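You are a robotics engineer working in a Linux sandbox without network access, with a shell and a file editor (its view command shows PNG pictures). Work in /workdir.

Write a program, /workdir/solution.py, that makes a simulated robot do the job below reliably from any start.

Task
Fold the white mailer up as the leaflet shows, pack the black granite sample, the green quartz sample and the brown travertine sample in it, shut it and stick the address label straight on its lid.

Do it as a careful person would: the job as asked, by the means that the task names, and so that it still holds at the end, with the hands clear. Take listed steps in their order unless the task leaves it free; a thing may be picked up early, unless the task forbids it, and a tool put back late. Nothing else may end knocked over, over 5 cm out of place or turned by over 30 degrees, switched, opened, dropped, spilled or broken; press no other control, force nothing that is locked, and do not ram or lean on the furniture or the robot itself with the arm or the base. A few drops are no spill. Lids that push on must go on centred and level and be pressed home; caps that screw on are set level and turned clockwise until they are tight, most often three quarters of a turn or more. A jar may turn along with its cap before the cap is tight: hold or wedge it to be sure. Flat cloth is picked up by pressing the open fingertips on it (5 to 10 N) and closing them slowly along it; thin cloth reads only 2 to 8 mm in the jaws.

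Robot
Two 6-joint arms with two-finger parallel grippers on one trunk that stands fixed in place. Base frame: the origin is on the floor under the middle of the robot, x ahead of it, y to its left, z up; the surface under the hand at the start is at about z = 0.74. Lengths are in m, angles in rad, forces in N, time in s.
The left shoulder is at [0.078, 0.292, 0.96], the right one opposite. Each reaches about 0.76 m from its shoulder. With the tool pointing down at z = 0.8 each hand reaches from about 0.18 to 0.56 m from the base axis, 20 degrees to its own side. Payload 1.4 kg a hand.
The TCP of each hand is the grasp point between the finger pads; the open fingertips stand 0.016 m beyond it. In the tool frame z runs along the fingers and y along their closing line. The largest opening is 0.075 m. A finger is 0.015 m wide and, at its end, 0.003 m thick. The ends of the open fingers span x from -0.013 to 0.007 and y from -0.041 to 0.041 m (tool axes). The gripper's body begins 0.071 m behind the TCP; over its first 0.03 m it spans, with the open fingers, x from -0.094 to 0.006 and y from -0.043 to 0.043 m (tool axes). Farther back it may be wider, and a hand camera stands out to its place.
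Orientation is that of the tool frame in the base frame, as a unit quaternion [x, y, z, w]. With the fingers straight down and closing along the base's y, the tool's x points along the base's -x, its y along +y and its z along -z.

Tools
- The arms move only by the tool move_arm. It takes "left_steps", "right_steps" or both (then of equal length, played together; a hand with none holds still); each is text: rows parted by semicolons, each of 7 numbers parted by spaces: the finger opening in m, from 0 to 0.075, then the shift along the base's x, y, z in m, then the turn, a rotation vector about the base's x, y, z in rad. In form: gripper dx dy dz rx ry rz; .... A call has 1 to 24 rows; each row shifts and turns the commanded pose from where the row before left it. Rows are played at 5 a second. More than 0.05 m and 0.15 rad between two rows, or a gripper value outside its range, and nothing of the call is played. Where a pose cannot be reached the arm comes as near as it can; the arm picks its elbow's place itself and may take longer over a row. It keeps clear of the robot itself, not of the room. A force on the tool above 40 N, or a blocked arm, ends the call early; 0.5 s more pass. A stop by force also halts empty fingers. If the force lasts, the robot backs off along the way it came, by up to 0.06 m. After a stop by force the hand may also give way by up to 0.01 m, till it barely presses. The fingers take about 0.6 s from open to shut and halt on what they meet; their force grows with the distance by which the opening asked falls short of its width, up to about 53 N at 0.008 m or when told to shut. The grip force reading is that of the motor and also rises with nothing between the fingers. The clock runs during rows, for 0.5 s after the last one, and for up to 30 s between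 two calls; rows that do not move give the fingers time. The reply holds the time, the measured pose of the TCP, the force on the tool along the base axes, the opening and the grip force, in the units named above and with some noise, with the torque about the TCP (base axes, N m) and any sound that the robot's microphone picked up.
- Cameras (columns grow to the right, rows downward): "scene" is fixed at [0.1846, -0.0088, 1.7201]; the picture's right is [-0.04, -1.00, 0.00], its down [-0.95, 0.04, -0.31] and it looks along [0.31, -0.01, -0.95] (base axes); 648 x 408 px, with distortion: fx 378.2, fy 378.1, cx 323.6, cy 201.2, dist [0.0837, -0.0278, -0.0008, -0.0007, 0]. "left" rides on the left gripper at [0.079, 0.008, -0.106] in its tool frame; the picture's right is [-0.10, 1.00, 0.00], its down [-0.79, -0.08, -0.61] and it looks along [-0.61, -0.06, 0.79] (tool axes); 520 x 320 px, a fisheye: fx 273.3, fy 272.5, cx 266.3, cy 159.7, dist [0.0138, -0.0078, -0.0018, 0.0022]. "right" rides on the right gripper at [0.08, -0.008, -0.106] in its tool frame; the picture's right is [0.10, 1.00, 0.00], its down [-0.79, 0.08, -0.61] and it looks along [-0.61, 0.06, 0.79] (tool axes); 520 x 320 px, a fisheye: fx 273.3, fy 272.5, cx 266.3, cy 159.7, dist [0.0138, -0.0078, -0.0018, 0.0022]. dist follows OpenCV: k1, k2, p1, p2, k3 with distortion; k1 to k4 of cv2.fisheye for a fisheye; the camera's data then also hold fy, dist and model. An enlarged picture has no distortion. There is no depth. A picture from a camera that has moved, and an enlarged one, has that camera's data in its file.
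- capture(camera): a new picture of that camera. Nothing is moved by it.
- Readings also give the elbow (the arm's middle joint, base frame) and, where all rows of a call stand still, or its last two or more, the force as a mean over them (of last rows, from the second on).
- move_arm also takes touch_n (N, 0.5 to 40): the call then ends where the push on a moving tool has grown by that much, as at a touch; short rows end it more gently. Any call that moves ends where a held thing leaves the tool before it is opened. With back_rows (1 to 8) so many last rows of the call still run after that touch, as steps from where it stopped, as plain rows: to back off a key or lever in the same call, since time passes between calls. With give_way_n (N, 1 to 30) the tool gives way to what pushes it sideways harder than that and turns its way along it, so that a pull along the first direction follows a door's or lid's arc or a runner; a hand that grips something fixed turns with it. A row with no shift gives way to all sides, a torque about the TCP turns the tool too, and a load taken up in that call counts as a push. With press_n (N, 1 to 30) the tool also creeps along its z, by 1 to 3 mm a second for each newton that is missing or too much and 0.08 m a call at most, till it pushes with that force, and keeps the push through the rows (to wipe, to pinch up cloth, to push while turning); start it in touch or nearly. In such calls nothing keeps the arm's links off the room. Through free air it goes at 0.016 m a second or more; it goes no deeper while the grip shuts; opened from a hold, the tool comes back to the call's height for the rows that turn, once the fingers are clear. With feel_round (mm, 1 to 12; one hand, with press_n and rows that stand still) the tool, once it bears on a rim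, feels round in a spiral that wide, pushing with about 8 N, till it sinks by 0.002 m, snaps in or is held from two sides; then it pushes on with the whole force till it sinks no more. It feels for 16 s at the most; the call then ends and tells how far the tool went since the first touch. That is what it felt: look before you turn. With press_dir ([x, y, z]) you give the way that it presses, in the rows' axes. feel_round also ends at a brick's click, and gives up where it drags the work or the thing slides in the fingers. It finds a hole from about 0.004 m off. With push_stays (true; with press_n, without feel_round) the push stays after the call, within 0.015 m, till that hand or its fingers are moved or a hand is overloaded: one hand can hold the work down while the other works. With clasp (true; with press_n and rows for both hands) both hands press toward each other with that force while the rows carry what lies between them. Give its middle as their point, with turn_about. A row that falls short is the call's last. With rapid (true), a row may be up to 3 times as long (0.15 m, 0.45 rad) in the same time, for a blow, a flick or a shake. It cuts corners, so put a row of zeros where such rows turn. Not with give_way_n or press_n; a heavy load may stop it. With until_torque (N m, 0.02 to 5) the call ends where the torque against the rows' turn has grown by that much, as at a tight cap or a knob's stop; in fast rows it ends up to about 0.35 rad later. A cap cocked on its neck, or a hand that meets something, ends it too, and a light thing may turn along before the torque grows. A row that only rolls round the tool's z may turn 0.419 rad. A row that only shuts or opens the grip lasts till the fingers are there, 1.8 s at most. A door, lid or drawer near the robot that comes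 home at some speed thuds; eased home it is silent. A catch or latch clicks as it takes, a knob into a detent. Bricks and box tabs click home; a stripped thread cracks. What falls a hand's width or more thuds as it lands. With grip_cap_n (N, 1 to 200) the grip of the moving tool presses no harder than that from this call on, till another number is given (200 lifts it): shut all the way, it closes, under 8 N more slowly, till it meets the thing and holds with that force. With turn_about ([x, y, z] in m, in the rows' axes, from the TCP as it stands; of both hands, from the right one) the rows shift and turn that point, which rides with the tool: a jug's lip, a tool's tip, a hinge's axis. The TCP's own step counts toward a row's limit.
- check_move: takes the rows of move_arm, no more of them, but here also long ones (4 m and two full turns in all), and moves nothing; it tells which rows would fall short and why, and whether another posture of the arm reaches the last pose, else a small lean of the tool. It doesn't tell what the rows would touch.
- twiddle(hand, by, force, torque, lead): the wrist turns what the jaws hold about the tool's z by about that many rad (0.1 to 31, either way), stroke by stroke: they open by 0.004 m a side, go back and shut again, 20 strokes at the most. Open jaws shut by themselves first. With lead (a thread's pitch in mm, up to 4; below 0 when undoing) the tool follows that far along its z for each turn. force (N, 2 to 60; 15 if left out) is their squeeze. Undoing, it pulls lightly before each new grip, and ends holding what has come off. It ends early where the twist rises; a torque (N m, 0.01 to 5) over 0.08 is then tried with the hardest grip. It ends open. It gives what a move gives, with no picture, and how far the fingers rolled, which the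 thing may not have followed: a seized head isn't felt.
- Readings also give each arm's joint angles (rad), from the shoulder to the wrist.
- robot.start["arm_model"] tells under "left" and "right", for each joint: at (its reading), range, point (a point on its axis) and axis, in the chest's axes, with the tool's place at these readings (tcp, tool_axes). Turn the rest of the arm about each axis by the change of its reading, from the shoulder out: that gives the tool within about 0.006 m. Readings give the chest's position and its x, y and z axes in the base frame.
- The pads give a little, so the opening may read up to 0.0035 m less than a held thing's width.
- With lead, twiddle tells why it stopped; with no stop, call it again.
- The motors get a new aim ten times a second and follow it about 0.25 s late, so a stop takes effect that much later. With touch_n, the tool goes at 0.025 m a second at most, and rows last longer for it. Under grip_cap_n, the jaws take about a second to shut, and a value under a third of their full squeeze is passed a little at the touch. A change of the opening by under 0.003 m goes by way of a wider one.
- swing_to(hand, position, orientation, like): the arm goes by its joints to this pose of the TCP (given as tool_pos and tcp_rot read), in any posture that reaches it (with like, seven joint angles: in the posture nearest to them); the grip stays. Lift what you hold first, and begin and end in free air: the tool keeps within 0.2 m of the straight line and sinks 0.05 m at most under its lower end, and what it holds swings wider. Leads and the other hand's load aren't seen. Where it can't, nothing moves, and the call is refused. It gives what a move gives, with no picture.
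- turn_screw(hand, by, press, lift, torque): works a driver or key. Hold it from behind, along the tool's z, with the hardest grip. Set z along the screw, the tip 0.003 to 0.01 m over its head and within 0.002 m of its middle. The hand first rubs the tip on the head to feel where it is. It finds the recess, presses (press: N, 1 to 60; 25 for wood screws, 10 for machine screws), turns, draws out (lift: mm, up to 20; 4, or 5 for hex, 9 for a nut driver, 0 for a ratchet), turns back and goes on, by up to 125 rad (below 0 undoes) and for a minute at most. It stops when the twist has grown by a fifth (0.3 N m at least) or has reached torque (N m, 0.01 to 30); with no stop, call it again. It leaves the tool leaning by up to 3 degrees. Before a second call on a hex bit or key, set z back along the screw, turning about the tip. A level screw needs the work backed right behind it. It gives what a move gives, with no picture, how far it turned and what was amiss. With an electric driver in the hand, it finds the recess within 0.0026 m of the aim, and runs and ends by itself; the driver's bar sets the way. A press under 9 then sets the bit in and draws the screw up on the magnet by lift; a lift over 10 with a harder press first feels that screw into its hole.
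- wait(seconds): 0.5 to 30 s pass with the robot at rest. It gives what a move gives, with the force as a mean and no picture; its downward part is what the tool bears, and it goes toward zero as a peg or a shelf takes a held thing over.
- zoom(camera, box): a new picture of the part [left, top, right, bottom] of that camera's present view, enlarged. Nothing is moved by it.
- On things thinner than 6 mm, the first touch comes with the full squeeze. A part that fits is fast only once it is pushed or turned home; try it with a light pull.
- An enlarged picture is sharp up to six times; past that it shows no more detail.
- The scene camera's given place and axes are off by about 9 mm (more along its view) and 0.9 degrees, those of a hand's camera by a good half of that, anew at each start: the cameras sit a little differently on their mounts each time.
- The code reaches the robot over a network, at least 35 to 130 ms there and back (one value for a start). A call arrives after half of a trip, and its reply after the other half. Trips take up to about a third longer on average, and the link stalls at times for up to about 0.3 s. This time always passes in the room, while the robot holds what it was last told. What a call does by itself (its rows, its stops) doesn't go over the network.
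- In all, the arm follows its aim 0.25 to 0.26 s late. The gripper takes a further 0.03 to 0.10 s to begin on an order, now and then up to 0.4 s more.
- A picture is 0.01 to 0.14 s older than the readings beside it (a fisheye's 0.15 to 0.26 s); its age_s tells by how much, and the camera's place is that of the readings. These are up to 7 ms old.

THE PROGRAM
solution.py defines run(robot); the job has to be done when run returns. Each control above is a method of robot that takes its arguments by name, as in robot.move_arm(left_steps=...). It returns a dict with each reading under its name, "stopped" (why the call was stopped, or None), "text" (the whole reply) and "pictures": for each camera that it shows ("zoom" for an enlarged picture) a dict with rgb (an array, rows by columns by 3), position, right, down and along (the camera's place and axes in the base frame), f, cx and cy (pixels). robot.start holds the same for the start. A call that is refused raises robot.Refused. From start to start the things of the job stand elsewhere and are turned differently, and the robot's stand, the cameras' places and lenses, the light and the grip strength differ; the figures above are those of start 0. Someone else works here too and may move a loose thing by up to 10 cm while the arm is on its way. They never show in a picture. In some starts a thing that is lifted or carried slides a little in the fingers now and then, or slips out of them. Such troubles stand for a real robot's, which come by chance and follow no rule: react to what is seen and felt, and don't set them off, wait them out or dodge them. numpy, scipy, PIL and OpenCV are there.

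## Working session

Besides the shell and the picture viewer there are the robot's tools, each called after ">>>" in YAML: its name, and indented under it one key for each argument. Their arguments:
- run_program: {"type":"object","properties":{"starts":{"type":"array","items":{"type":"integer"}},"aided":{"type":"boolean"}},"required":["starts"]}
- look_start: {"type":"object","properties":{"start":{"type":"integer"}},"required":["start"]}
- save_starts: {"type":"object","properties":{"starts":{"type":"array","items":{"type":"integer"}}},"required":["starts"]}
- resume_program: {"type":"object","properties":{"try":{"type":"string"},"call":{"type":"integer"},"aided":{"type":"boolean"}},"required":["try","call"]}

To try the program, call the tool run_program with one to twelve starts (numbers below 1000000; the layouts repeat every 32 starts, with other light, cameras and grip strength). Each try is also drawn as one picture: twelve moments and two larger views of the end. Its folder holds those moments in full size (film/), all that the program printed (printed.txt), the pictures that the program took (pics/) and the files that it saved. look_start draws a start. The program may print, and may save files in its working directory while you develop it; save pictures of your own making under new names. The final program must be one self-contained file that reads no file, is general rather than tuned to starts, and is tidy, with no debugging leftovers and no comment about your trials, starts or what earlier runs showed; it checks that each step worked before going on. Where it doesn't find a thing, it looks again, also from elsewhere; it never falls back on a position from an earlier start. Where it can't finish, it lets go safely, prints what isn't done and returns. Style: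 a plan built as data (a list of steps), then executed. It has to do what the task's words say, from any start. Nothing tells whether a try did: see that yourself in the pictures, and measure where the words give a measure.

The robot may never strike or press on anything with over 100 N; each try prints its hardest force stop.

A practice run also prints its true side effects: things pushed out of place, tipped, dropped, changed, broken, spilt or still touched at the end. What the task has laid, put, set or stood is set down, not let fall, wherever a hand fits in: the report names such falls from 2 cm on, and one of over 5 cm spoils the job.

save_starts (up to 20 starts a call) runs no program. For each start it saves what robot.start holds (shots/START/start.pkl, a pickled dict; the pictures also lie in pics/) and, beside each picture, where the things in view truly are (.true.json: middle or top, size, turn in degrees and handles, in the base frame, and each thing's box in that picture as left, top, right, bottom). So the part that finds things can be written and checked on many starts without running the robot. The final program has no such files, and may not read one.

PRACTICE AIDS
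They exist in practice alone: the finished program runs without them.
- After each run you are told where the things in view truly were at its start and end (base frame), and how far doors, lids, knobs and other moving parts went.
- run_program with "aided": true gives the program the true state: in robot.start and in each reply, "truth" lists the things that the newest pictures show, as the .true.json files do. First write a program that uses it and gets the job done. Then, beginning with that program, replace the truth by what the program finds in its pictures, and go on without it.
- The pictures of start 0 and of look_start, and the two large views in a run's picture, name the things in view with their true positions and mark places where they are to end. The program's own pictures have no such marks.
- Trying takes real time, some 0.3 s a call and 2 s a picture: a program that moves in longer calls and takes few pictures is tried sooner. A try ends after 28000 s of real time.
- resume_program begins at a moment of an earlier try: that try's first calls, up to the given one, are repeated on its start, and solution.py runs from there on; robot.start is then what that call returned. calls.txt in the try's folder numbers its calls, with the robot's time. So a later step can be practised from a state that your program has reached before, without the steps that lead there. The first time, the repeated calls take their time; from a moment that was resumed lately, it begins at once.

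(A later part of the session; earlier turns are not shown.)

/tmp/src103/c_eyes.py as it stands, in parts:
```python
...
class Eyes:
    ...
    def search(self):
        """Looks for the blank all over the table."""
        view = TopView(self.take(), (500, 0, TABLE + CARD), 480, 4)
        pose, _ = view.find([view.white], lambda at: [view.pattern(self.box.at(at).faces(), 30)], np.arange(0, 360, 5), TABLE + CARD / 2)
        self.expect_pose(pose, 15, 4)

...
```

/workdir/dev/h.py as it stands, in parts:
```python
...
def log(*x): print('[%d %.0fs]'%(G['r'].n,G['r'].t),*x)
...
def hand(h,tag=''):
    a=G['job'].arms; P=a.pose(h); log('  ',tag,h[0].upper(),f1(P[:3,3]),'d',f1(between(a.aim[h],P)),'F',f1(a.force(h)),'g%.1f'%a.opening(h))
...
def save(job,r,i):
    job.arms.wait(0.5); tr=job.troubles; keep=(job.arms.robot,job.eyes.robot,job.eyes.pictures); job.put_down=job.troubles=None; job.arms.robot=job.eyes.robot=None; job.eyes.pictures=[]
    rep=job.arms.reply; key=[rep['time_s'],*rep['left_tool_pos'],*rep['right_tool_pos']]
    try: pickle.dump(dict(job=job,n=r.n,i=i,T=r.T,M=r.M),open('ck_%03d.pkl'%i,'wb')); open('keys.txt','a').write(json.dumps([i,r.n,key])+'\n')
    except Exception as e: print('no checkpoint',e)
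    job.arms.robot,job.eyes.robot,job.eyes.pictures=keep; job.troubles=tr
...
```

View /tmp/v.png

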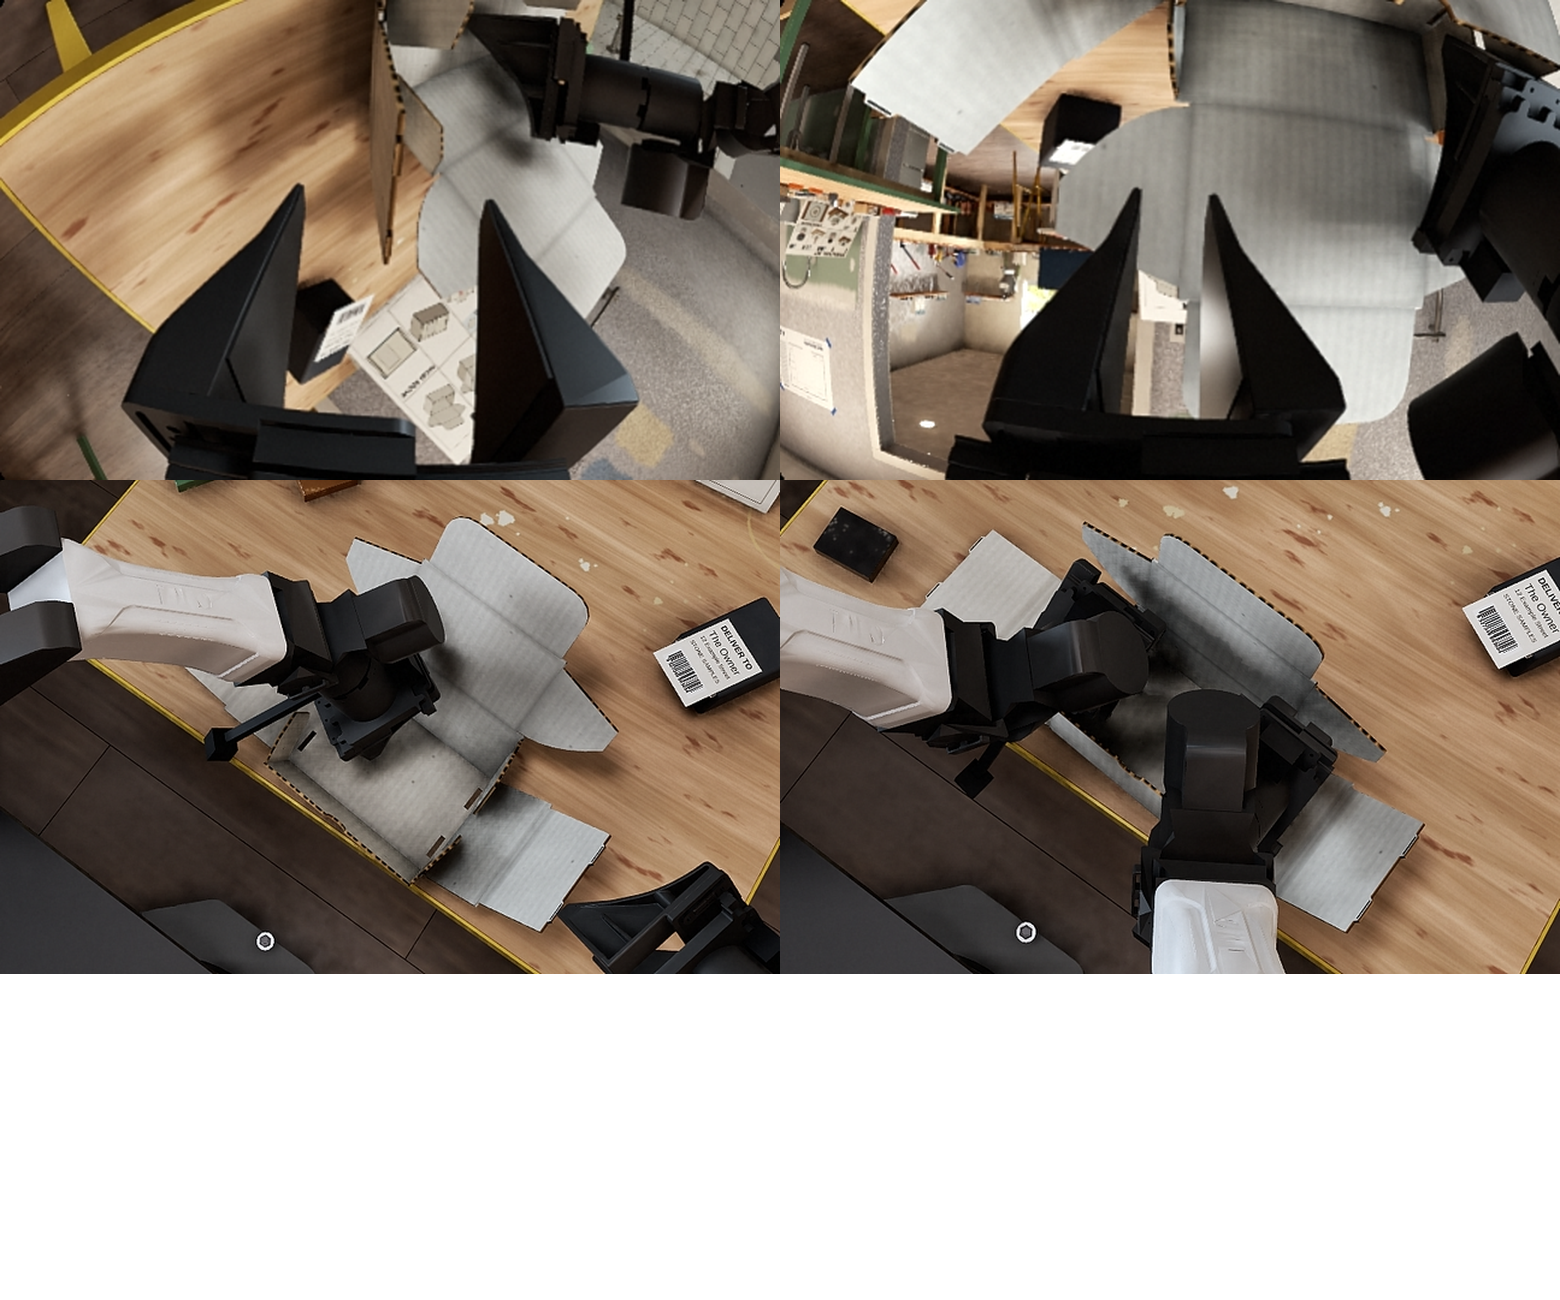

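```bash
cd /workdir; cat > /tmp/q.py <<'E'
import re,glob,numpy as np
for f in sorted(glob.glob('runs/*_start*/log.txt')):
    r=int(f[5:8])
    if r<99: continue
    L=open(f).read().split('\n')
    i=[k for k,l in enumerate(L) if '== 51 lock_side right' in l]
    if not i: continue
    out=[];hand=None;first=None;n=0
    for l in L[i[0]:]:
        if 'g75.0' in l or 'g34.' in l and n>2: break
        m=re.search(r'L \((\S+) (\S+) (\S+)\) d \((\S+) (\S+) (\S+) .*F \((\S+) (\S+) (\S+)\)',l)
        if m: hand=np.array([float(m[k]) for k in (1,2,3)]); F=(m[7],m[9])
        m=re.search(r'look (\w?) .*?\((\S+) (\S+) (\S+)\) front=(\d+)',l)
        if m and hand is not None and hand[2]<775:
            n+=1
            yaw=np.radians(float(m[4])); v=np.array([-np.sin(yaw),np.cos(yaw)]); u=np.array([np.cos(yaw),np.sin(yaw)])
            d=hand[:2]-(float(m[2]),float(m[3]))
            out.append('%s%s v%d z%d F%s,%s|'%(m[1],m[5],d@v,hand[2],*F))
    print(f[5:17],' '.join(out[:7]))
E
python3 - < /tmp/q.py; sed -n '/^class Eyes/,$p' src/c_eyes.py | head -330 | grep -n "def " 
```

```text
099_start17/ r80 v7 z763 F0,11| 80 v13 z763 F-0,11| r87 v16 z763 F0,12| r87 v16 z763 F0,12|
099_start18/ r88 v18 z764 F1,11| 88 v19 z765 F2,11| 88 v16 z766 F0,13| r86 v18 z766 F-1,10| r86 v18 z766 F-1,10|
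099_start19/ r84 v11 z763 F0,12| 84 v11 z763 F0,12| r83 v13 z763 F-1,8| r83 v13 z763 F-1,8|
099_start21/ r93 v5 z764 F0,11| 93 v8 z765 F-3,18| r90 v9 z765 F-0,8|
099_start22/ r90 v13 z765 F1,12| 90 v13 z767 F2,12| 90 v5 z766 F-1,10| r85 v8 z767 F3,5| r85 v8 z767 F3,5|
099_start24/ r84 v9 z763 F2,12| 85 v9 z763 F2,12| r88 v17 z763 F2,9| r88 v17 z763 F2,9|
099_start25/ r90 v10 z764 F2,9| 90 v10 z764 F2,9| r91 v19 z764 F1,7|
099_start26/ r86 v6 z765 F-1,13| 86 v6 z765 F-1,13| 86 v7 z766 F1,10| r87 v8 z765 F2,9| r87 v9 z765 F2,9|
099_start27/ r92 v17 z765 F-0,11| 92 v18 z766 F2,12| r91 v22 z765 F-1,11|
102_start36/ r93 v18 z766 F0,10| 93 v19 z768 F2,11| r91 v18 z767 F-3,17| r91 v18 z767 F-3,17|
102_start42/ r90 v22 z765 F2,9| 90 v23 z767 F2,12| 90 v19 z767 F2,12| r86 v21 z767 F2,11|
102_start44/ r83 v6 z764 F1,12| 83 v4 z764 F1,12| r85 v8 z764 F1,12| r85 v8 z764 F1,12|
102_start47/ r84 v11 z763 F-1,13| 84 v10 z763 F-1,13| r84 v11 z763 F-2,14| r84 v11 z763 F-2,14|
102_start48/ r89 v11 z764 F0,11| 89 v16 z765 F-3,17| r91 v16 z764 F-1,8| r91 v16 z764 F-1,8| r91 v14 z763 F-4,13| r91 v12 z763 F-4,13| r91 v17 z762 F-7,17|
102_start49/ r81 v18 z762 F-1,13| 81 v20 z762 F-1,10| r88 v27 z763 F1,10|
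102_start50/ r87 v17 z763 F1,10| 87 v21 z764 F2,12| 87 v21 z765 F1,13| 87 v20 z765 F1,11| r87 v23 z765 F0,13| r87 v23 z765 F0,13|
102_start52/ r85 v10 z764 F1,8| 85 v10 z764 F1,8| r86 v14 z764 F-2,12|
102_start54/ r90 v11 z765 F-0,12| 91 v9 z767 F2,12| r87 v12 z766 F-0,12| r87 v12 z766 F-0,12|
102_start55/ r85 v14 z764 F-0,9| 85 v14 z764 F-0,9| r88 v21 z764 F1,9| r88 v21 z764 F1,9|
102_start59/ r91 v13 z764 F1,11| 92 v13 z764 F1,11| r92 v17 z765 F-1,12|
104_start160 r81 v13 z763 F-1,12| 81 v19 z763 F-1,12| 81 v25 z762 F-1,11| 81 v25 z761 F-3,16| 81 v26 z760 F-5,12| 81 v27 z759 F-5,8| r80 v29 z760 F-1,9|
104_start161 r83 v12 z763 F-1,11| 85 v14 z764 F-1,10| r87 v18 z763 F1,10|
104_start163 r84 v12 z763 F-0,11| 82 v12 z763 F-0,11| 83 v20 z763 F0,12| 83 v22 z763 F0,11| 83 v24 z763 F0,11| 83 v26 z763 F1,9| r83 v26 z762 F0,10|
104_start164 r85 v20 z764 F0,11| 85 v20 z764 F0,11| r91 v18 z765 F-3,15| r91 v18 z765 F-3,15|
104_start165 r80 v20 z765 F1,10| 80 v24 z765 F0,6| 80 v27 z763 F-10,24| 80 v27 z763 F-9,23| 80 v26 z762 F-4,15| 80 v29 z762 F-4,15| r80 v29 z763 F-1,9|
104_start166 r93 v22 z765 F-0,10| 90 v19 z767 F0,13| 87 v14 z768 F0,12| r88 v19 z768 F1,12| r88 v19 z768 F1,12|
104_start53/ r92 v17 z765 F-0,11| 89 v18 z768 F1,14| 86 v13 z768 F1,12| r88 v16 z768 F0,6| r87 v16 z768 F0,6|
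104_start60/ r84 v10 z762 F-0,10| 85 v10 z762 F-0,10| r85 v14 z763 F-2,11| r84 v14 z763 F-2,11|
104_start61/ r79 v9 z762 F-2,12| 87 v16 z762 F0,12| 87 v17 z763 F2,12| r87 v19 z763 F2,10|
104_start62/ r89 v15 z764 F-1,11| 84 v15 z765 F0,13| r87 v18 z765 F-2,10| r88 v18 z765 F-2,10|
104_start63/ r93 v18 z767 F-0,11| 88 v16 z769 F2,11| 85 v12 z769 F-0,12| r86 v15 z769 F-1,13| r86 v15 z769 F-1,13|
4:    def __init__(self, robot, arms):
15:    def camera_pose(self, picture, errors):
22:    def take(self, camera="scene", around=None):
37:    def _edges(self, picture, box):
47:    def _gains(self, picture, box, errors, points, slopes, names):
49:        def turning(axis, about):
65:    def _fit(self, pictures):
71:        def state():
101:    def _likeness(self, pictures, box, panels):
114:    def _scan(self):
126:    def _accept(self, box, errors, doubt):
131:    def _forget(self, index, spread):
135:    def expect(self, angles, spread=10, or_as_before=False):
144:    def fix(self, angles):
149:    def expect_pose(self, pose, slide, twist, tilt=0.2):
153:    def search(self):
159:    def search_round(self, pose, reach, twist):
161:        def patterns(at):
169:    def look(self, *hands, slide=6, tilt=0.2, creep=2.5, least=0.38):
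190:    def glance(self, **doubts):
198:    def look_aloft(self, guesses, hand):
209:    def learn_fingertips(self, hand, pictures):
214:        def pixel(tip, errors):
```

```bash
cd /workdir/runs/104_start160/pics; python3 -c "
from PIL import Image
W=Image.new('RGB',(1500,1000),'white')
for k,n in enumerate(('232_zoom','246_zoom','253_zoom','257_zoom','261_zoom','266_zoom')):
    i=Image.open(n+'.png').convert('RGB').crop((200,150,400,350)).resize((500,500),Image.LANCZOS); W.paste(i,(500*(k%3),500*(k//3)))
W.save('/tmp/v.png')"; cd /workdir; sed -n '/^class Eyes/,$p' src/c_eyes.py | sed -n 1,200p
```

```text
class Eyes:
    """A Kalman filter for the mailer's pose and creases and the errors of cameras and arms, fed with edges."""

    def __init__(self, robot, arms):
        self.robot, self.arms = robot, arms
        self.box = Mailer(lying(430, 0, -90))
        self.errors = np.zeros(len(FIRST_DOUBT))
        self.doubt = np.diag(FIRST_DOUBT ** 2)
        self.mount = {hand: inverse(arms.pose(hand)) @ Picture(robot.start["pictures"][hand]).given for hand in SIDE}
        self.whole = Picture(robot.start["pictures"]["scene"])
        self.changed = {}
        self.loose = dict.fromkeys(CREASES, 1.0)
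        self.pictures = []

    def camera_pose(self, picture, errors):
        own = errors[UNKNOWNS[picture.camera]]
        if picture.camera == "scene":
            return nudge(own, picture.given[:3, 3]) @ picture.given
        mount = self.mount[picture.camera]
        return truly(picture.camera, picture.given @ inverse(mount), own[6:]) @ mount @ nudge(own[:6])

    def take(self, camera="scene", around=None):
        """A new picture, from the scene camera enlarged round some points if they are given."""
        if around is None:
            picture = Picture(self.robot.capture(camera=camera)["pictures"][camera], camera)
        else:
            self.whole.pose = self.camera_pose(self.whole, self.errors)
            pixels, size = self.whole.pixels(around), np.array(self.whole.rgb.shape[1::-1])
            low = np.clip(pixels.min(0) - 16, 0, size - 40)
            high = np.clip(pixels.max(0) + 16, low + 39, size - 1)
            picture = Picture(self.robot.zoom(camera="scene", box=[int(c) for c in (*low, *high)])["pictures"]["zoom"])
        picture.pose = self.camera_pose(picture, self.errors)
        for hand in SIDE:
            picture.blot(hand, self.arms.balls(hand))
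        return picture

    def _edges(self, picture, box):
        """The mailer's edges in view: points, pixels, normals, pixels moved per mm, whether plain or steep, and panel names."""
        points, ways, across, plain, names = mailer_edges(box, picture.pose[:3, 3])
        pixels = picture.pixels(points)
        normals = (picture.pixels(points + 0.1 * ways) - pixels)[:, ::-1] * (1, -1)
        normals /= np.linalg.norm(normals, axis=1)[:, None] + 1e-12
        scale = ((picture.pixels(points + 0.1 * across) - pixels) * normals).sum(1, keepdims=True) / 0.1
        seen, steep = picture.shows(pixels), np.isin(names, [name for name in PANELS if abs(box.panel(name)[2, 2]) < 0.5])
        return [part[seen] for part in (points, pixels, normals * np.sign(scale), np.abs(scale) * across, plain, steep, names)]

    def _gains(self, picture, box, errors, points, slopes, names):
        """How far each edge moves in the picture with each of the unknowns."""
        def turning(axis, about):
            return (np.cross(np.radians(axis), points - about) * slopes).sum(1)

        gains = np.zeros((len(points), len(errors)))
        gains[:, :3] = slopes @ box.pose[:3, :3]
        gains[:, 3:6] = np.transpose([turning(axis, box.pose[:3, 3]) for axis in box.pose[:3, :3].T])
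        for i, crease in enumerate(CREASES, 6):
            _, at, out, _ = PANELS[crease]
            moved = np.isin(names, [name for name in PANELS if hangs_on(name, crease)])
            gains[:, i] = moved * turning(box.panel(crease)[:3, :3] @ (out[1], -out[0], 0), box.point(crease, *at))
        here = self.camera_pose(picture, errors)
        for i in np.arange(len(errors))[UNKNOWNS[picture.camera]]:
            step = between(here, self.camera_pose(picture, errors + 0.01 * np.eye(len(errors))[i])) / 0.01
            gains[:, i] = -slopes @ step[:3] - turning(step[3:], here[:3, 3])
        return gains

    def _fit(self, pictures):
        """The mailer, errors and doubt that the pictures lead to, and the share of the edges that they bear out."""
        count = len(self.errors)
        root = np.linalg.cholesky(self.doubt + 1e-9 * np.eye(count))
        z = np.zeros(count + 6 * len(pictures))

        def state():
            change = root @ z[:count]
            angles = {name: self.box.angles[name] + more for name, more in zip(CREASES, change[UNKNOWNS["creases"]])}
            return Mailer(self.box.pose @ nudge(change[:6]), angles), self.errors + change

        for tries, reach in ((48, 2.5), (16, 1), (1, 0.3), (1, 0.1)):
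            box, errors = state()
            rows = []
            for k, picture in enumerate(pictures):
                own = slice(count + 6 * k, count + 6 * k + 6)
                shake = np.repeat((0.3, 0.01) if picture.camera == "scene" else (0.8, 0.2), 3)
                pose = self.camera_pose(picture, errors)
                picture.pose = nudge(z[own] * shake, pose[:3, 3]) @ pose
                points, pixels, normals, slopes, plain, steep, names = self._edges(picture, box)
                if len(points) >= 20:
                    gains = np.zeros((len(points), len(z)))
                    gains[:, :count] = self._gains(picture, box, errors, points, slopes, names) @ root
                    gains[:, own] = -np.c_[slopes, np.cross(points - pose[:3, 3], np.radians(slopes))] * shake
                    found = picture.edges_near(pixels, normals, 4 + reach * np.linalg.norm(gains, axis=1), plain, steep)
                    rows.append((gains, *found, np.hypot(0.7, 0.5 * np.linalg.norm(slopes, axis=1)), plain))
            if not rows:
                return self.box, self.errors, self.doubt, 0.0
            gains, offsets, strengths, noise, plain = (np.concatenate(part) for part in zip(*rows))
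            _, sizes, basis = np.linalg.svd(gains, full_matrices=False)
            basis = basis[sizes > 0.05]
            found, weights, agreement = match(gains @ basis.T, offsets, strengths, noise, basis @ z, tries)
            z = found @ basis
        left = np.linalg.inv((gains.T * weights) @ gains + np.eye(len(z)))[:count, :count]
        return *state(), root @ left @ root.T, np.sum(agreement[plain] > 0.2) / (plain.sum() + 8)

    def _likeness(self, pictures, box, panels):
        """How well the pictures bear out some of the panels."""
        total = 0
        for picture in pictures:
            _, pixels, normals, slopes, plain, steep, names = self._edges(picture, box)
            own = np.isin(names, panels)
            if own.any():
                width = 1 + 1.3 * np.linalg.norm(slopes[own], axis=1)
                offsets, strengths = picture.edges_near(pixels[own], normals[own], 3 * width, plain[own], steep[own])
                likely = (strengths * np.exp(-0.5 * (offsets / width[:, None]) ** 2)).max(1)
                total += np.sum((likely - 0.4) * np.where(plain[own], 1, 0.3))
        return total

    def _scan(self):
        """Like _fit for the hands' pictures and a new one, after trying out the angles of the creases that were worked on."""
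        pictures = self.pictures + [self.take(around=self.box.points())]
        left = sorted(self.changed, key=CREASES.index)
        while left:
            crease, box = left.pop(0), self._fit(pictures)[0]
            angles, expected = self.changed[crease]
            panels = [name for name in PANELS if hangs_on(name, crease) and not any(hangs_on(name, other) for other in left)]
            scores = [self._likeness(pictures, box.bent({crease: angle}), panels) for angle in angles]
            self.box = self.box.bent({crease: angles[np.argmax(np.maximum(scores, 0) - np.minimum(np.abs(angles - expected) / 8, 4))]})
        return self._fit(pictures)

    def _accept(self, box, errors, doubt):
        self.box, self.errors, self.doubt = box, errors, doubt
        for hand in SIDE:
            self.arms.correct(hand, errors[UNKNOWNS[hand]][6:])

    def _forget(self, index, spread):
        self.doubt[index], self.doubt[:, index] = 0, 0
        self.doubt[index, index] = np.square(spread)

    def expect(self, angles, spread=10, or_as_before=False):
        """Notes the angles that creases should have now."""
        for crease, angle in angles.items():
            self._forget(6 + CREASES.index(crease), spread)
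            if or_as_before:
                low, high = sorted((angle, self.box.angles[crease]))
                self.changed[crease] = np.arange(max(low - 15, -10), min(high + 25, 96 if crease in ENDS else 180), 2.5), angle
        self.box = self.box.bent(angles)

    def fix(self, angles):
        """Notes the angles that creases keep from now on."""
        self.expect(angles, 1)
        self.loose.update(dict.fromkeys(angles, 0))

    def expect_pose(self, pose, slide, twist, tilt=0.2):
        self.box = self.box.at(pose)
        self._forget(np.arange(6), (slide, slide, 1.5 * tilt, tilt, tilt, twist))

    def search(self):
        """Looks for the blank all over the table."""
        view = TopView(self.take(), (500, 0, TABLE + CARD), 480, 4)
        pose, _ = view.find([view.white], lambda at: [view.pattern(self.box.at(at).faces(), 30)], np.arange(0, 360, 5), TABLE + CARD / 2)
        self.expect_pose(pose, 15, 4)

    def search_round(self, pose, reach, twist):
        """Looks for the mailer round a pose."""
        def patterns(at):
            faces = self.box.at(at).faces()
            return [view.pattern(faces, 30) / 2] + view.outline(faces)

        view = TopView(self.take(), pose[:3, 3], 480, 4)
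        fields = [view.grey, *edge_ways(np.dstack([100 * view.tint, 30 * np.log(view.light + 12)]), 3)]
        self.expect_pose(view.find(fields, patterns, yaw_of(pose) + np.arange(-twist, twist + 1, 5), pose[2, 3], reach)[0], 18, 4)

    def look(self, *hands, slide=6, tilt=0.2, creep=2.5, least=0.38):
        """Finds the mailer on the table again, by the scene camera and the cameras of these hands; False if they do not show it."""
        before = lying(*self.box.pose[:2, 3], yaw_of(self.box.pose))
        self.box = self.box.at(before)
        self._forget([2, 3, 4], 0)
        self.doubt[:22, :22] += np.diag(np.r_[slide, slide, 1.5 * tilt, tilt, tilt, slide / 2, creep * np.array(list(self.loose.values()))] ** 2)
        self.pictures = [self.take(hand) for hand in hands]
        prior = self.box, self.errors, self.doubt.copy()
        found = self._scan()
        for enough, reach, twist in ((0.6, 130, 40), (least, 250, 180)):
            if found[-1] < enough:
                self.search_round(before, reach, twist)
                found = max(found, self._scan(), key=lambda fit: fit[-1] + 0.05 * (fit is found))
        self.support = found[-1]
        if self.support < least:
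            self._accept(*prior)
            return False
        self._accept(*found[:-1])
        self.changed = {}
        return True

    def glance(self, **doubts):
        """How the mailer seems to lie, by the scene camera alone; nothing of it is kept."""
        prior, changed = (self.box, self.errors, self.doubt.copy()), dict(self.changed)
        self.look(**doubts)
        seen, self.changed = self.box, changed
        self._accept(*prior)
        return seen

    def look_aloft(self, guesses, hand):
        """How the mailer hangs in the air, from some guesses; the first of them if the pictures do not tell."""
        prior = self.box, self.errors, self.doubt.copy()
```

View /tmp/v.png

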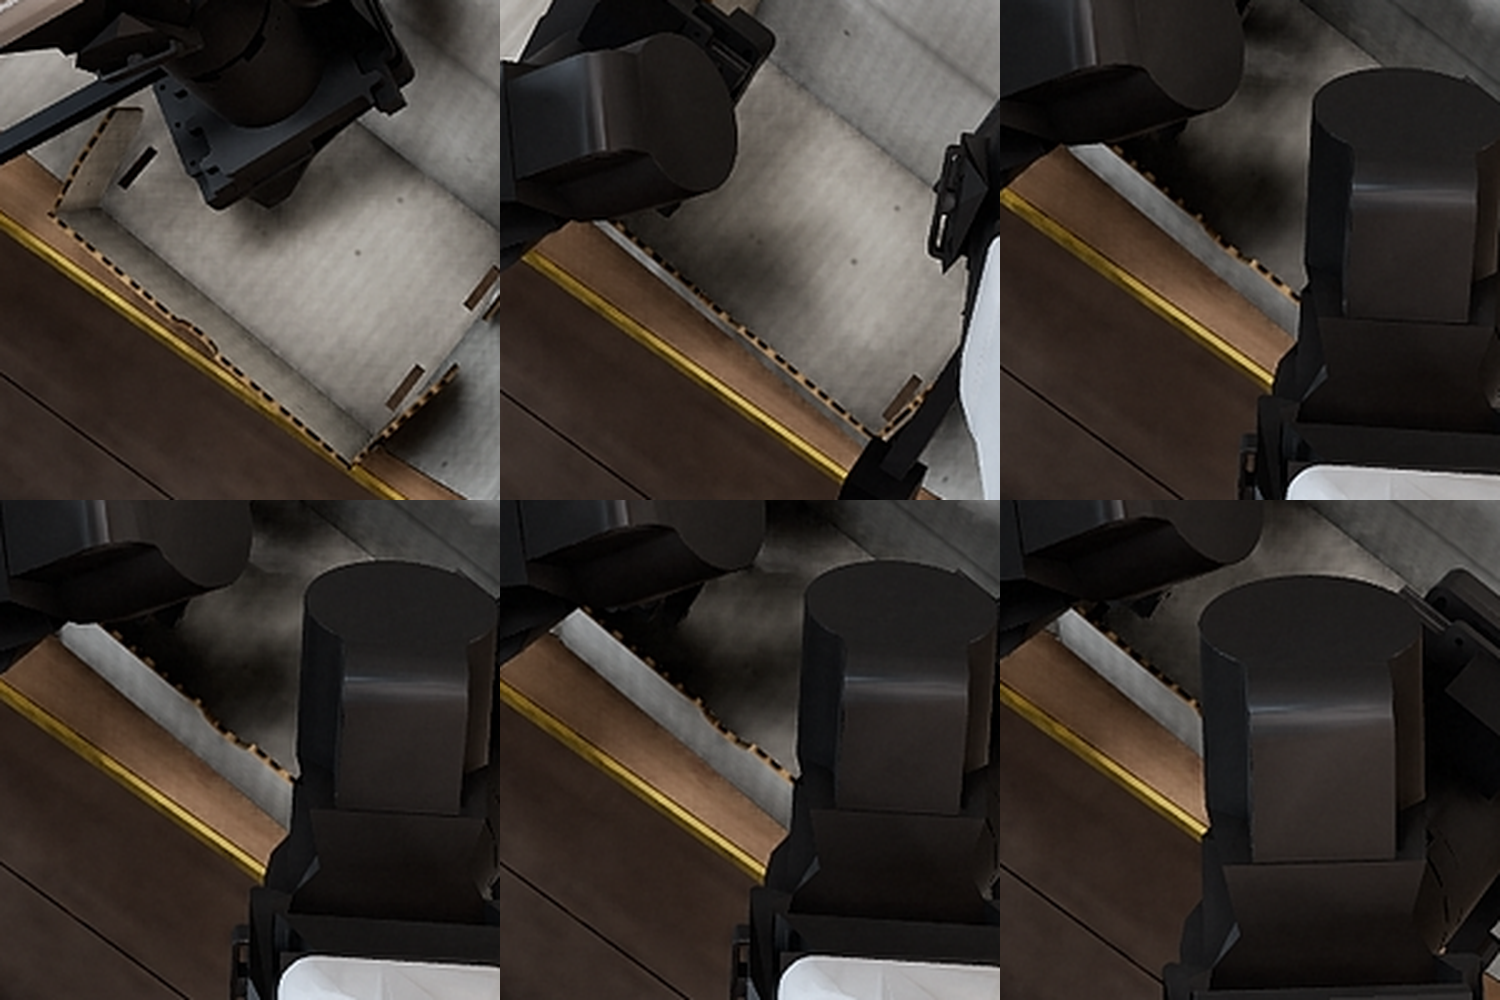

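```bash
cd /workdir; sed -n '1,/^class Eyes/p' src/c_eyes.py; cat dev/lr.py
```

```text
# ---------------------------------------------------------------- pictures

class Picture:
    """A camera's picture, with the pose it came with and the one it is believed to have."""

    def __init__(self, shot, camera="scene"):
        self.shot, self.camera = shot, camera
        self.pose = self.given = np.eye(4)
        self.given[:3] = np.column_stack([shot["right"], shot["down"], shot["along"], 1000 * np.array(shot["position"])])
        self.free = np.pad(np.full(np.array(shot["rgb"].shape[:2]) - 6, 255, np.uint8), 3)
        self.rgb = cv2.GaussianBlur(shot["rgb"].astype(np.float32), (0, 0), 0.7)
        logs = np.log(self.rgb + 12)
        self.layers = np.dstack([logs[..., 2] - logs[..., 0], logs[..., 2], self.rgb.max(2)])
        bright = self.rgb[..., 2] >= np.percentile(self.rgb[..., 2], 88)
        self.white = min(np.median(self.layers[bright][:, 0]), -0.05)

    def pixels(self, points):
        """Where points appear."""
        shot, P = self.shot, apply(inverse(self.pose), points)
        k = np.r_[shot.get("dist", []), np.zeros(5)]
        if shot.get("model") == "fisheye":
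            off = np.hypot(P[..., :1], P[..., 1:2]) + 1e-9
            angle = np.minimum(np.arctan2(off, P[..., 2:]), 1.4)
            xy = P[..., :2] / off * angle * np.polyval([*k[3::-1], 1], angle ** 2)
        else:
            xy = P[..., :2] / np.maximum(P[..., 2:], 1)
            square = np.minimum((xy ** 2).sum(-1, keepdims=True), 2)
            xy = xy * (np.polyval([k[4], k[1], k[0], 1], square) + 2 * xy @ k[[3, 2], None]) + square * k[[3, 2]]
        return xy * (shot["f"], shot.get("fy", shot["f"])) + (shot["cx"], shot["cy"])

    def blot(self, hand, balls):
        """Marks what the balls of an arm hide."""
        radii = RADII * (0.8 if hand == self.camera else 1.1)
        for part in HAND_PARTS if hand == self.camera else ():
            cv2.fillConvexPoly(self.free, cv2.convexHull(self.pixels(balls[part]).astype(np.int32)), 0)
        depths = apply(inverse(self.pose), balls)[:, 2]
        distances = np.linalg.norm(balls - self.pose[:3, 3], axis=1)
        for pixel, radius, depth, distance in zip(self.pixels(balls), radii, depths, distances):
            if depth > radius + 15:
                cv2.circle(self.free, tuple(int(c) for c in pixel), int(self.shot["f"] * radius / distance), 0, -1)

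    def shows(self, pixels):
        return self.sample(self.free, pixels) > 200

    def sample(self, image, pixels):
        spots = np.clip(pixels, -9, 9999).astype(np.float32).reshape(len(pixels), -1, 2)
        values = cv2.remap(image, spots, None, cv2.INTER_LINEAR, borderMode=cv2.BORDER_REPLICATE)
        return values.reshape(pixels.shape[:-1] + image.shape[2:])

    def edges_near(self, pixels, normals, reach, plain, steep):
        """For each pixel the offsets along its normal and the strengths of the likeliest edges of a white face.

        A `plain` edge leads to something darker or more coloured, any other to more white card.
        A `steep` face may lie in the shade and take on the table's colour.
        """
        span = int(min(reach.max(), 60)) + 3
        offsets = np.arange(-span, span + 1.0)
        lines = pixels[:, None] + offsets[:, None] * normals[:, None]
        along = normals[:, None, ::-1] * (1, -1)
        tint, light, top = np.moveaxis(np.mean([self.sample(self.layers, lines + t * along) for t in (-3, -1, 1, 3)], 0), -1, 0)
        drop = lambda values: np.roll(values, 1, 1) - np.roll(values, -1, 1)
        white = np.clip((tint - self.white + 0.32) / 0.12, 0, 1) * (top > 70)
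        white = np.maximum(white, 0.8 * steep[:, None] * np.clip((tint - self.white + 0.75) / 0.12, 0, 1) * (top > 40))
        white = np.maximum(np.roll(white, 2, 1), np.roll(white, -2, 1) * ~plain[:, None])
        step = np.where(plain[:, None], np.maximum(drop(tint) / 0.1, 0) + np.maximum(drop(light), -drop(light) * steep[:, None]) / 0.4,
                        np.abs(drop(tint)) / 0.2 + np.abs(drop(light)) / 0.2)
        before, after = np.roll(step, 1, 1), np.roll(step, -1, 1)
        peaks = (step >= before) & (step > after) & (np.abs(offsets) <= np.minimum(reach, span - 3)[:, None])
        beside_black = np.minimum(np.roll(top, -3, 1), np.roll(top, -6, 1)) < 60
        strength = peaks * white * step ** 2 / (0.25 + step ** 2) * np.where(beside_black, 0.3, 1) * self.shows(lines)
        best = np.argsort(-strength, 1)[:, :5]
        exact = offsets + (after - before) / np.maximum(2 * (2 * step - before - after), 1e-6)
        return np.take_along_axis(exact, best, 1), np.take_along_axis(strength, best, 1)


def match(gains, offsets, strengths, noise, start, tries):
    """The unknowns (a priori standard normal) that lay most model edges on edges found, and each edge's weight."""
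    spread = np.linalg.norm(gains, axis=1)
    z = start + np.random.default_rng(0).normal(size=(tries, len(start))) * np.linspace(0, 1.2, tries)[:, None]
    for share in (0.6, 0.4, 0.3, 0.2, 0.12, 0.07, 0.04, 0.02, 0, 0):
        width = noise + share * np.minimum(spread, np.abs(offsets).max() / 3)
        likely = strengths * np.exp(-0.5 * ((offsets - ((z - start) @ gains.T)[..., None]) / width[:, None]) ** 2)
        total = likely.sum(-1) + 1e-9
        weights = total / (total + 0.15) / (width ** 2 * 8)
        aims = (likely * offsets).sum(-1) / total + gains @ start
        weighted = gains.T * weights[:, None]
        z = np.linalg.solve(weighted @ gains + np.eye(len(start)), weighted @ aims[..., None])[..., 0]
    best = np.argmax(np.log(1 + total / 0.15).sum(1) / 8 - (z ** 2).sum(1) / 2)
    return z[best], weights[best], total[best]


def rim_of(name):
    """Points on a panel's rim, the way out at each, and the crease that it lies on, if any."""
    outline = np.array(PANELS[name][3], float)
    points = along_outline(outline, 4)
    sides = np.roll(points, -1, 0) - points
    points, out = points + sides / 2, np.cross(sides, UP) / np.linalg.norm(sides, axis=1)[:, None]
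    creases = np.full(len(points), "", object)
    for other, (parent, _, _, around) in PANELS.items():
        if name == parent or other == PANELS[name][0]:
            creases[inside(around, points + out, 0)] = other if name == parent else name
    u, v = np.abs(points[:, :2]).T
    plain = ~((name == "front") & (u < 12) & (v > 125)) & ~((u > 236) & (v > 17) & (v < 39))
    return points[plain], out[plain], creases[plain]


RIMS = {name: rim_of(name) for name in PANELS}


def card_before(panels, eye, points):
    """How far before each point the line of sight first meets a panel; -inf where it meets none."""
    first = np.full(len(points), -np.inf)
    for name, T in panels.items():
        a, b = apply(inverse(T), eye), apply(inverse(T), points)
        share = a[2] / (a[2] - b[:, 2] + 1e-9)
        hit = (share > 0) & inside(PANELS[name][3], a + share[:, None] * (b - a))
        first = np.where(hit, np.maximum(first, (1 - share) * np.linalg.norm(b - a, axis=1)), first)
    return first


def mailer_edges(box, eye):
    """The edges of white faces that can be seen: points, directions, ways out, whether plain, and panel names."""
    panels = {name: box.panel(name) for name in PANELS}
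    found = []
    for name, (points, out, creases) in RIMS.items():
        if name.endswith("ear") and box.angles[name.split()[0] + " inner"] > 80:
            continue
        T = panels[name]
        sight = apply(inverse(T), eye) - points
        sight /= np.linalg.norm(sight, axis=1)[:, None]
        face = np.sign(sight[0, 2]) * UP
        cut = (creases == "") & ((sight * out).sum(1) > 0.25)
        near = cut | (np.abs(sight[:, 2]) > 0.06) & np.array([not crease or box.angles[crease] > 35 for crease in creases])
        away = (out - cut[:, None] * face) @ T[:3, :3].T
        for keep, side in ((near, 1), (cut & (T[2, 2] < 0.9), -1)):
            found.append([part[keep] for part in (apply(T, points + side * face * CARD / 2), np.cross(UP, out) @ T[:3, :3].T, side * away,
                                                  cut, (creases != "") & (face[2] > 0), np.full(len(points), name, object))])
    points, ways, away, cut, hollow, names = (np.concatenate(part) for part in zip(*found))
    across = np.cross(points - eye, ways)
    broadside = np.linalg.norm(across, axis=1) > 0.45 * np.linalg.norm(points - eye, axis=1)
    across *= (np.sign((across * away).sum(1)) / np.linalg.norm(across, axis=1))[:, None]
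    within, here, beyond = (card_before(panels, eye, points + off * across) for off in (-3, 0, 5))
    seen = broadside & np.isfinite(within) & (here < 3) & (cut | (beyond < 10)) & ~(hollow & np.isfinite(beyond))
    plain = cut | ~np.isfinite(beyond)
    seen &= plain | (np.abs(beyond) > 4)
    return points[seen], ways[seen], across[seen], plain[seen], names[seen]


def edge_ways(layers, faint):
    """The cosine and sine of twice the way of each edge in an image, faded out where the edge is faint."""
    down, right = np.gradient(cv2.GaussianBlur(layers.astype(np.float32), (0, 0), 0.8).reshape(*layers.shape[:2], -1), axis=(0, 1))
    return np.array([(down ** 2 - right ** 2).sum(2), (2 * down * right).sum(2)]) / ((down ** 2 + right ** 2).sum(2) + faint ** 2)


class TopView:
    """A picture laid out on a level plane, with x down the rows and y along them."""

    def __init__(self, picture, middle, reach, grain):
        self.middle, self.grain, self.eye = np.array(middle, float), grain, picture.pose[:3, 3]
        self.half = int(reach / grain)
        self.points = self.middle + grain * np.mgrid[-self.half:self.half + 1, -self.half:self.half + 1, :1].transpose(1, 2, 3, 0)[:, :, 0]
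        pixels = picture.pixels(self.points)
        self.known = picture.shows(pixels)
        self.rgb = picture.sample(picture.rgb, pixels)
        self.tint, _, self.light = np.moveaxis(picture.sample(picture.layers, pixels), -1, 0)
        self.grey = np.clip((self.tint - picture.white + 0.22) / 0.08, -1, 1)
        self.white = np.where(self.light > 85, self.grey, -1)

    def cover(self, shapes, rim=0):
        """What convex shapes hide, with a rim round it."""
        mask = np.zeros(self.known.shape, np.uint8)
        for points in shapes:
            rays = points - self.eye
            spots = (self.eye + rays * (self.middle[2] - self.eye[2]) / np.minimum(rays[:, 2:], -20) - self.middle) / self.grain + self.half
            cv2.fillConvexPoly(mask, cv2.convexHull(np.round(16 * spots[:, 1::-1]).astype(np.int32)), 1, shift=4)
        return cv2.distanceTransform(1 - mask, cv2.DIST_L2, 5) * self.grain <= rim if rim else mask > 0

    def pattern(self, shapes, rim):
        """Positive on the shapes and negative round them."""
        within = self.cover(shapes)
        around = self.cover(shapes, rim) & ~within
        return within / within.sum() - around / around.sum()

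    def outline(self, shapes):
        """Two patterns that go with the fields of edge_ways."""
        ways = edge_ways(self.cover(shapes), 1)
        ways *= np.hypot(*ways) > 0.01
        return list(ways / np.hypot(*ways).sum())

    def find(self, fields, patterns, yaws, height, reach=np.inf):
        """The level pose at which the patterns, made for a pose, agree best with the fields, and how well."""
        best = (None, -np.inf)
        for yaw in yaws:
            pose, score = lying(*self.middle[:2], yaw, height), np.where(np.linalg.norm(self.points - self.middle, axis=2) > reach, -9.0, 0)
            for field, pattern in zip(fields, patterns(pose)):
                size = np.abs(np.argwhere(pattern) - self.half).max()
                kernel = pattern[self.half - size:self.half + size + 1, self.half - size:self.half + size + 1]
                score += cv2.filter2D((field * self.known).astype(np.float32), -1, kernel, borderType=cv2.BORDER_CONSTANT)
            if score.max() > best[1]:
                best = (lying(*self.points.reshape(-1, 3)[score.argmax(), :2], yaw, height), score.max())
        return best


# ---------------------------------------------------------------- knowing where things are

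UNKNOWNS = {"pose": slice(0, 6), "creases": slice(6, 22), "scene": slice(22, 28), L: slice(28, 46), R: slice(46, 64)}
ARM_DOUBT = [4, 4, 7, 0.6, 0.6, 0.6] + [0.7, 0.8, 1, 2, 2, 2] + [7, 5, 2.5, 0.3, 0.7, 0.3]
FIRST_DOUBT = np.r_[15, 15, 0.1, 0.03, 0.03, 4, np.full(16, 0.1), 7, 7, 10, 0.8, 0.8, 0.8, ARM_DOUBT, ARM_DOUBT]
FINGERTIP = np.array([3.7, 1.6, 0])


class Eyes:
"""replay of recorded looks: from lr import *"""
from n import *
import os,re as _re
from lk import looks
def shot(f):
    d=json.load(open(f[:-4]+'.json')); d['rgb']=cv2.imread(f)[...,::-1].copy(); return d
_files={}
def files(run,st):
    if (run,st) not in _files:
        d=f'/workdir/runs/{run}_start{st}'; pics=sorted((f for f in glob.glob(d+'/pics/*.png') if not os.path.basename(f).startswith('000')),key=lambda f:int(os.path.basename(f).split('_')[0]))
        calls=[int(l.split()[0]) for l in open(d+'/calls.txt') if l.split()[-1] in('capture','zoom')]
        assert len(calls)==len(pics),(len(calls),len(pics)); _files[run,st]=dict(zip(calls,pics))
    return _files[run,st]
class FakeArms:
    def __init__(s,b): s.b=b
    def balls(s,h): return s.b[h]
    def correct(s,*a): pass
def eyes(run,st,c):
    e=Eyes.__new__(Eyes); e.arms=FakeArms(c['balls']); e.box=c['box']; e.errors=c['errors'].copy(); e.doubt=c['doubt'].astype(float); e.doubt=(e.doubt+e.doubt.T)/2+1e-6*np.eye(64); e.changed=dict(c['changed']); e.mount=c['mount']; e.pictures=[]
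    F=[files(run,st)[k] for k in range(c['n0']+1,c['n']+1)]
    def take(camera='scene',around=None):
        want='zoom' if around is not None else camera; f=[x for x in F if x.endswith(want+'.png')]
        if not f: raise KeyError(want)
        p=Picture(shot(f[0]),camera); p.file=f[0]; p.pose=e.camera_pose(p,e.errors)
        for h in SIDE: p.blot(h,c['balls'][h])
        return p
    e.take=take
    if not any(x.endswith('scene.png') for x in F): e.search_round=lambda *y:None
    return e
def overlay(e,P,box,scale=2):
    ims=[]
    for p in P:
        im=cv2.resize(p.shot['rgb'][...,::-1],None,fx=scale,fy=scale,interpolation=cv2.INTER_CUBIC).copy()
        pts,px,nr,sl,plain,steep,names=e._edges(p,box); w=1+1.3*np.linalg.norm(sl,axis=1)
        if len(px):
            off,st=p.edges_near(px,nr,3*w,plain,steep); lk=(st*np.exp(-.5*(off/w[:,None])**2)).max(1)
            for q,n,pl,l in zip(px,nr,plain,lk):
                c=((0,200,0) if l>.3 else (0,0,255)) if pl else ((255,200,0) if l>.3 else (255,0,255)); a=tuple(int(x) for x in (q+.5)*scale)
                cv2.circle(im,a,1,c,-1); cv2.line(im,a,tuple(int(x) for x in (q+.5)*scale+4*n),c,1)
        ims.append(im)
    h=max(i.shape[0] for i in ims); return np.hstack([np.pad(i,((0,h-i.shape[0]),(0,0),(0,0))) for i in ims])
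def stack(rows,out='/tmp/v.png'):
    w=max(r.shape[1] for r in rows); cv2.imwrite(out,np.vstack([np.pad(r,((0,0),(0,w-r.shape[1]),(0,0))) for r in rows]))
def truefit(e,c):
    """fit from the true state"""
    M=c['M']; e.box=Mailer(M.pose,M.angles); e._forget(np.arange(22),[5,5,.5,.3,.3,2]+[.3]*16); e.changed={}
    P=[e.take(h) for h in c['hands']]+[e.take(around=1)]; return P,e._fit(P)
if __name__=='__main__':
    rows=[]
    for a in sys.argv[2:]:
        st,n=map(int,a.split(':')); c=[c for c in looks(sys.argv[1],st) if c['n']==n][0]; e=eyes(sys.argv[1],st,c)
        P,f=truefit(e,c); print(a,'%.2f'%f[-1],f1(between(c['M'].pose,f[0].pose),1)); rows.append(overlay(e,P,f[0]))
    stack(rows)
```

```bash
cd /workdir/dev; cat lk.py | head -30; sed -n '/^class Mailer/,$p' ../src/a_geom.py; cat n.py | head -20
```

```text
from n import *
def looks(run,st):
    f=open(f'/workdir/runs/{run}_start{st}/looks.pkl','rb'); out=[]
    while True:
        try: out.append(pickle.load(f))
        except EOFError: return out
class Mailer:
    """The pose of the mailer's base and the angle of each crease."""

    def __init__(self, pose, angles=None):
        self.pose = pose
        self.angles = {**dict.fromkeys(CREASES, 0.0), **(angles or {})}
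        self.known = {"base": pose}

    def bent(self, angles):
        return Mailer(self.pose, {**self.angles, **angles})

    def at(self, pose):
        return Mailer(pose, self.angles)

    def panel(self, name):
        """The transform from the flat blank to where this panel is."""
        if name not in self.known:
            parent, point, out, _ = PANELS[name]
            self.known[name] = self.panel(parent) @ turn((out[1], -out[0], 0), self.angles[name], (*point, 0))
        return self.known[name]

    def faces(self):
        return [apply(self.panel(name), np.pad(panel[3], ((0, 0), (0, 1)))) for name, panel in PANELS.items()]

    def point(self, name, u, v, w=0.0):
        return apply(self.panel(name), (u, v, w))

    def grip(self, name, u, v, way, flip=1):
        """A hand with the panel between its fingers, which point along `way` in the flat blank."""
        return self.panel(name) @ frame((u, v, 0), heading(way), flip * UP)

    def points(self, without=()):
        return np.vstack([apply(self.panel(name), P) for name, P in PANEL_POINTS.items() if name not in without])
import sys,glob,pickle,json,time
for _f in sorted(glob.glob('/workdir/src/[a-y]_*.py')): exec(compile(open(_f).read(),_f,'exec'))
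np.set_printoptions(precision=1,suppress=True,linewidth=200)
_s=open('/workdir/dev/aid.py').read(); _s=_s[_s.index('NAMES='):].replace('def posed','def _posed')
exec(_s)
BOXED_={'front':85,'back':88,'right front ear':90,'right back ear':90,'left front ear':90,'left back ear':90,'right outer':90,'right top':88,'right inner':92,'left outer':90,'left top':93,'left inner':86}
def down(x,y,z): return frame((x,y,z),-UP,EY)
```

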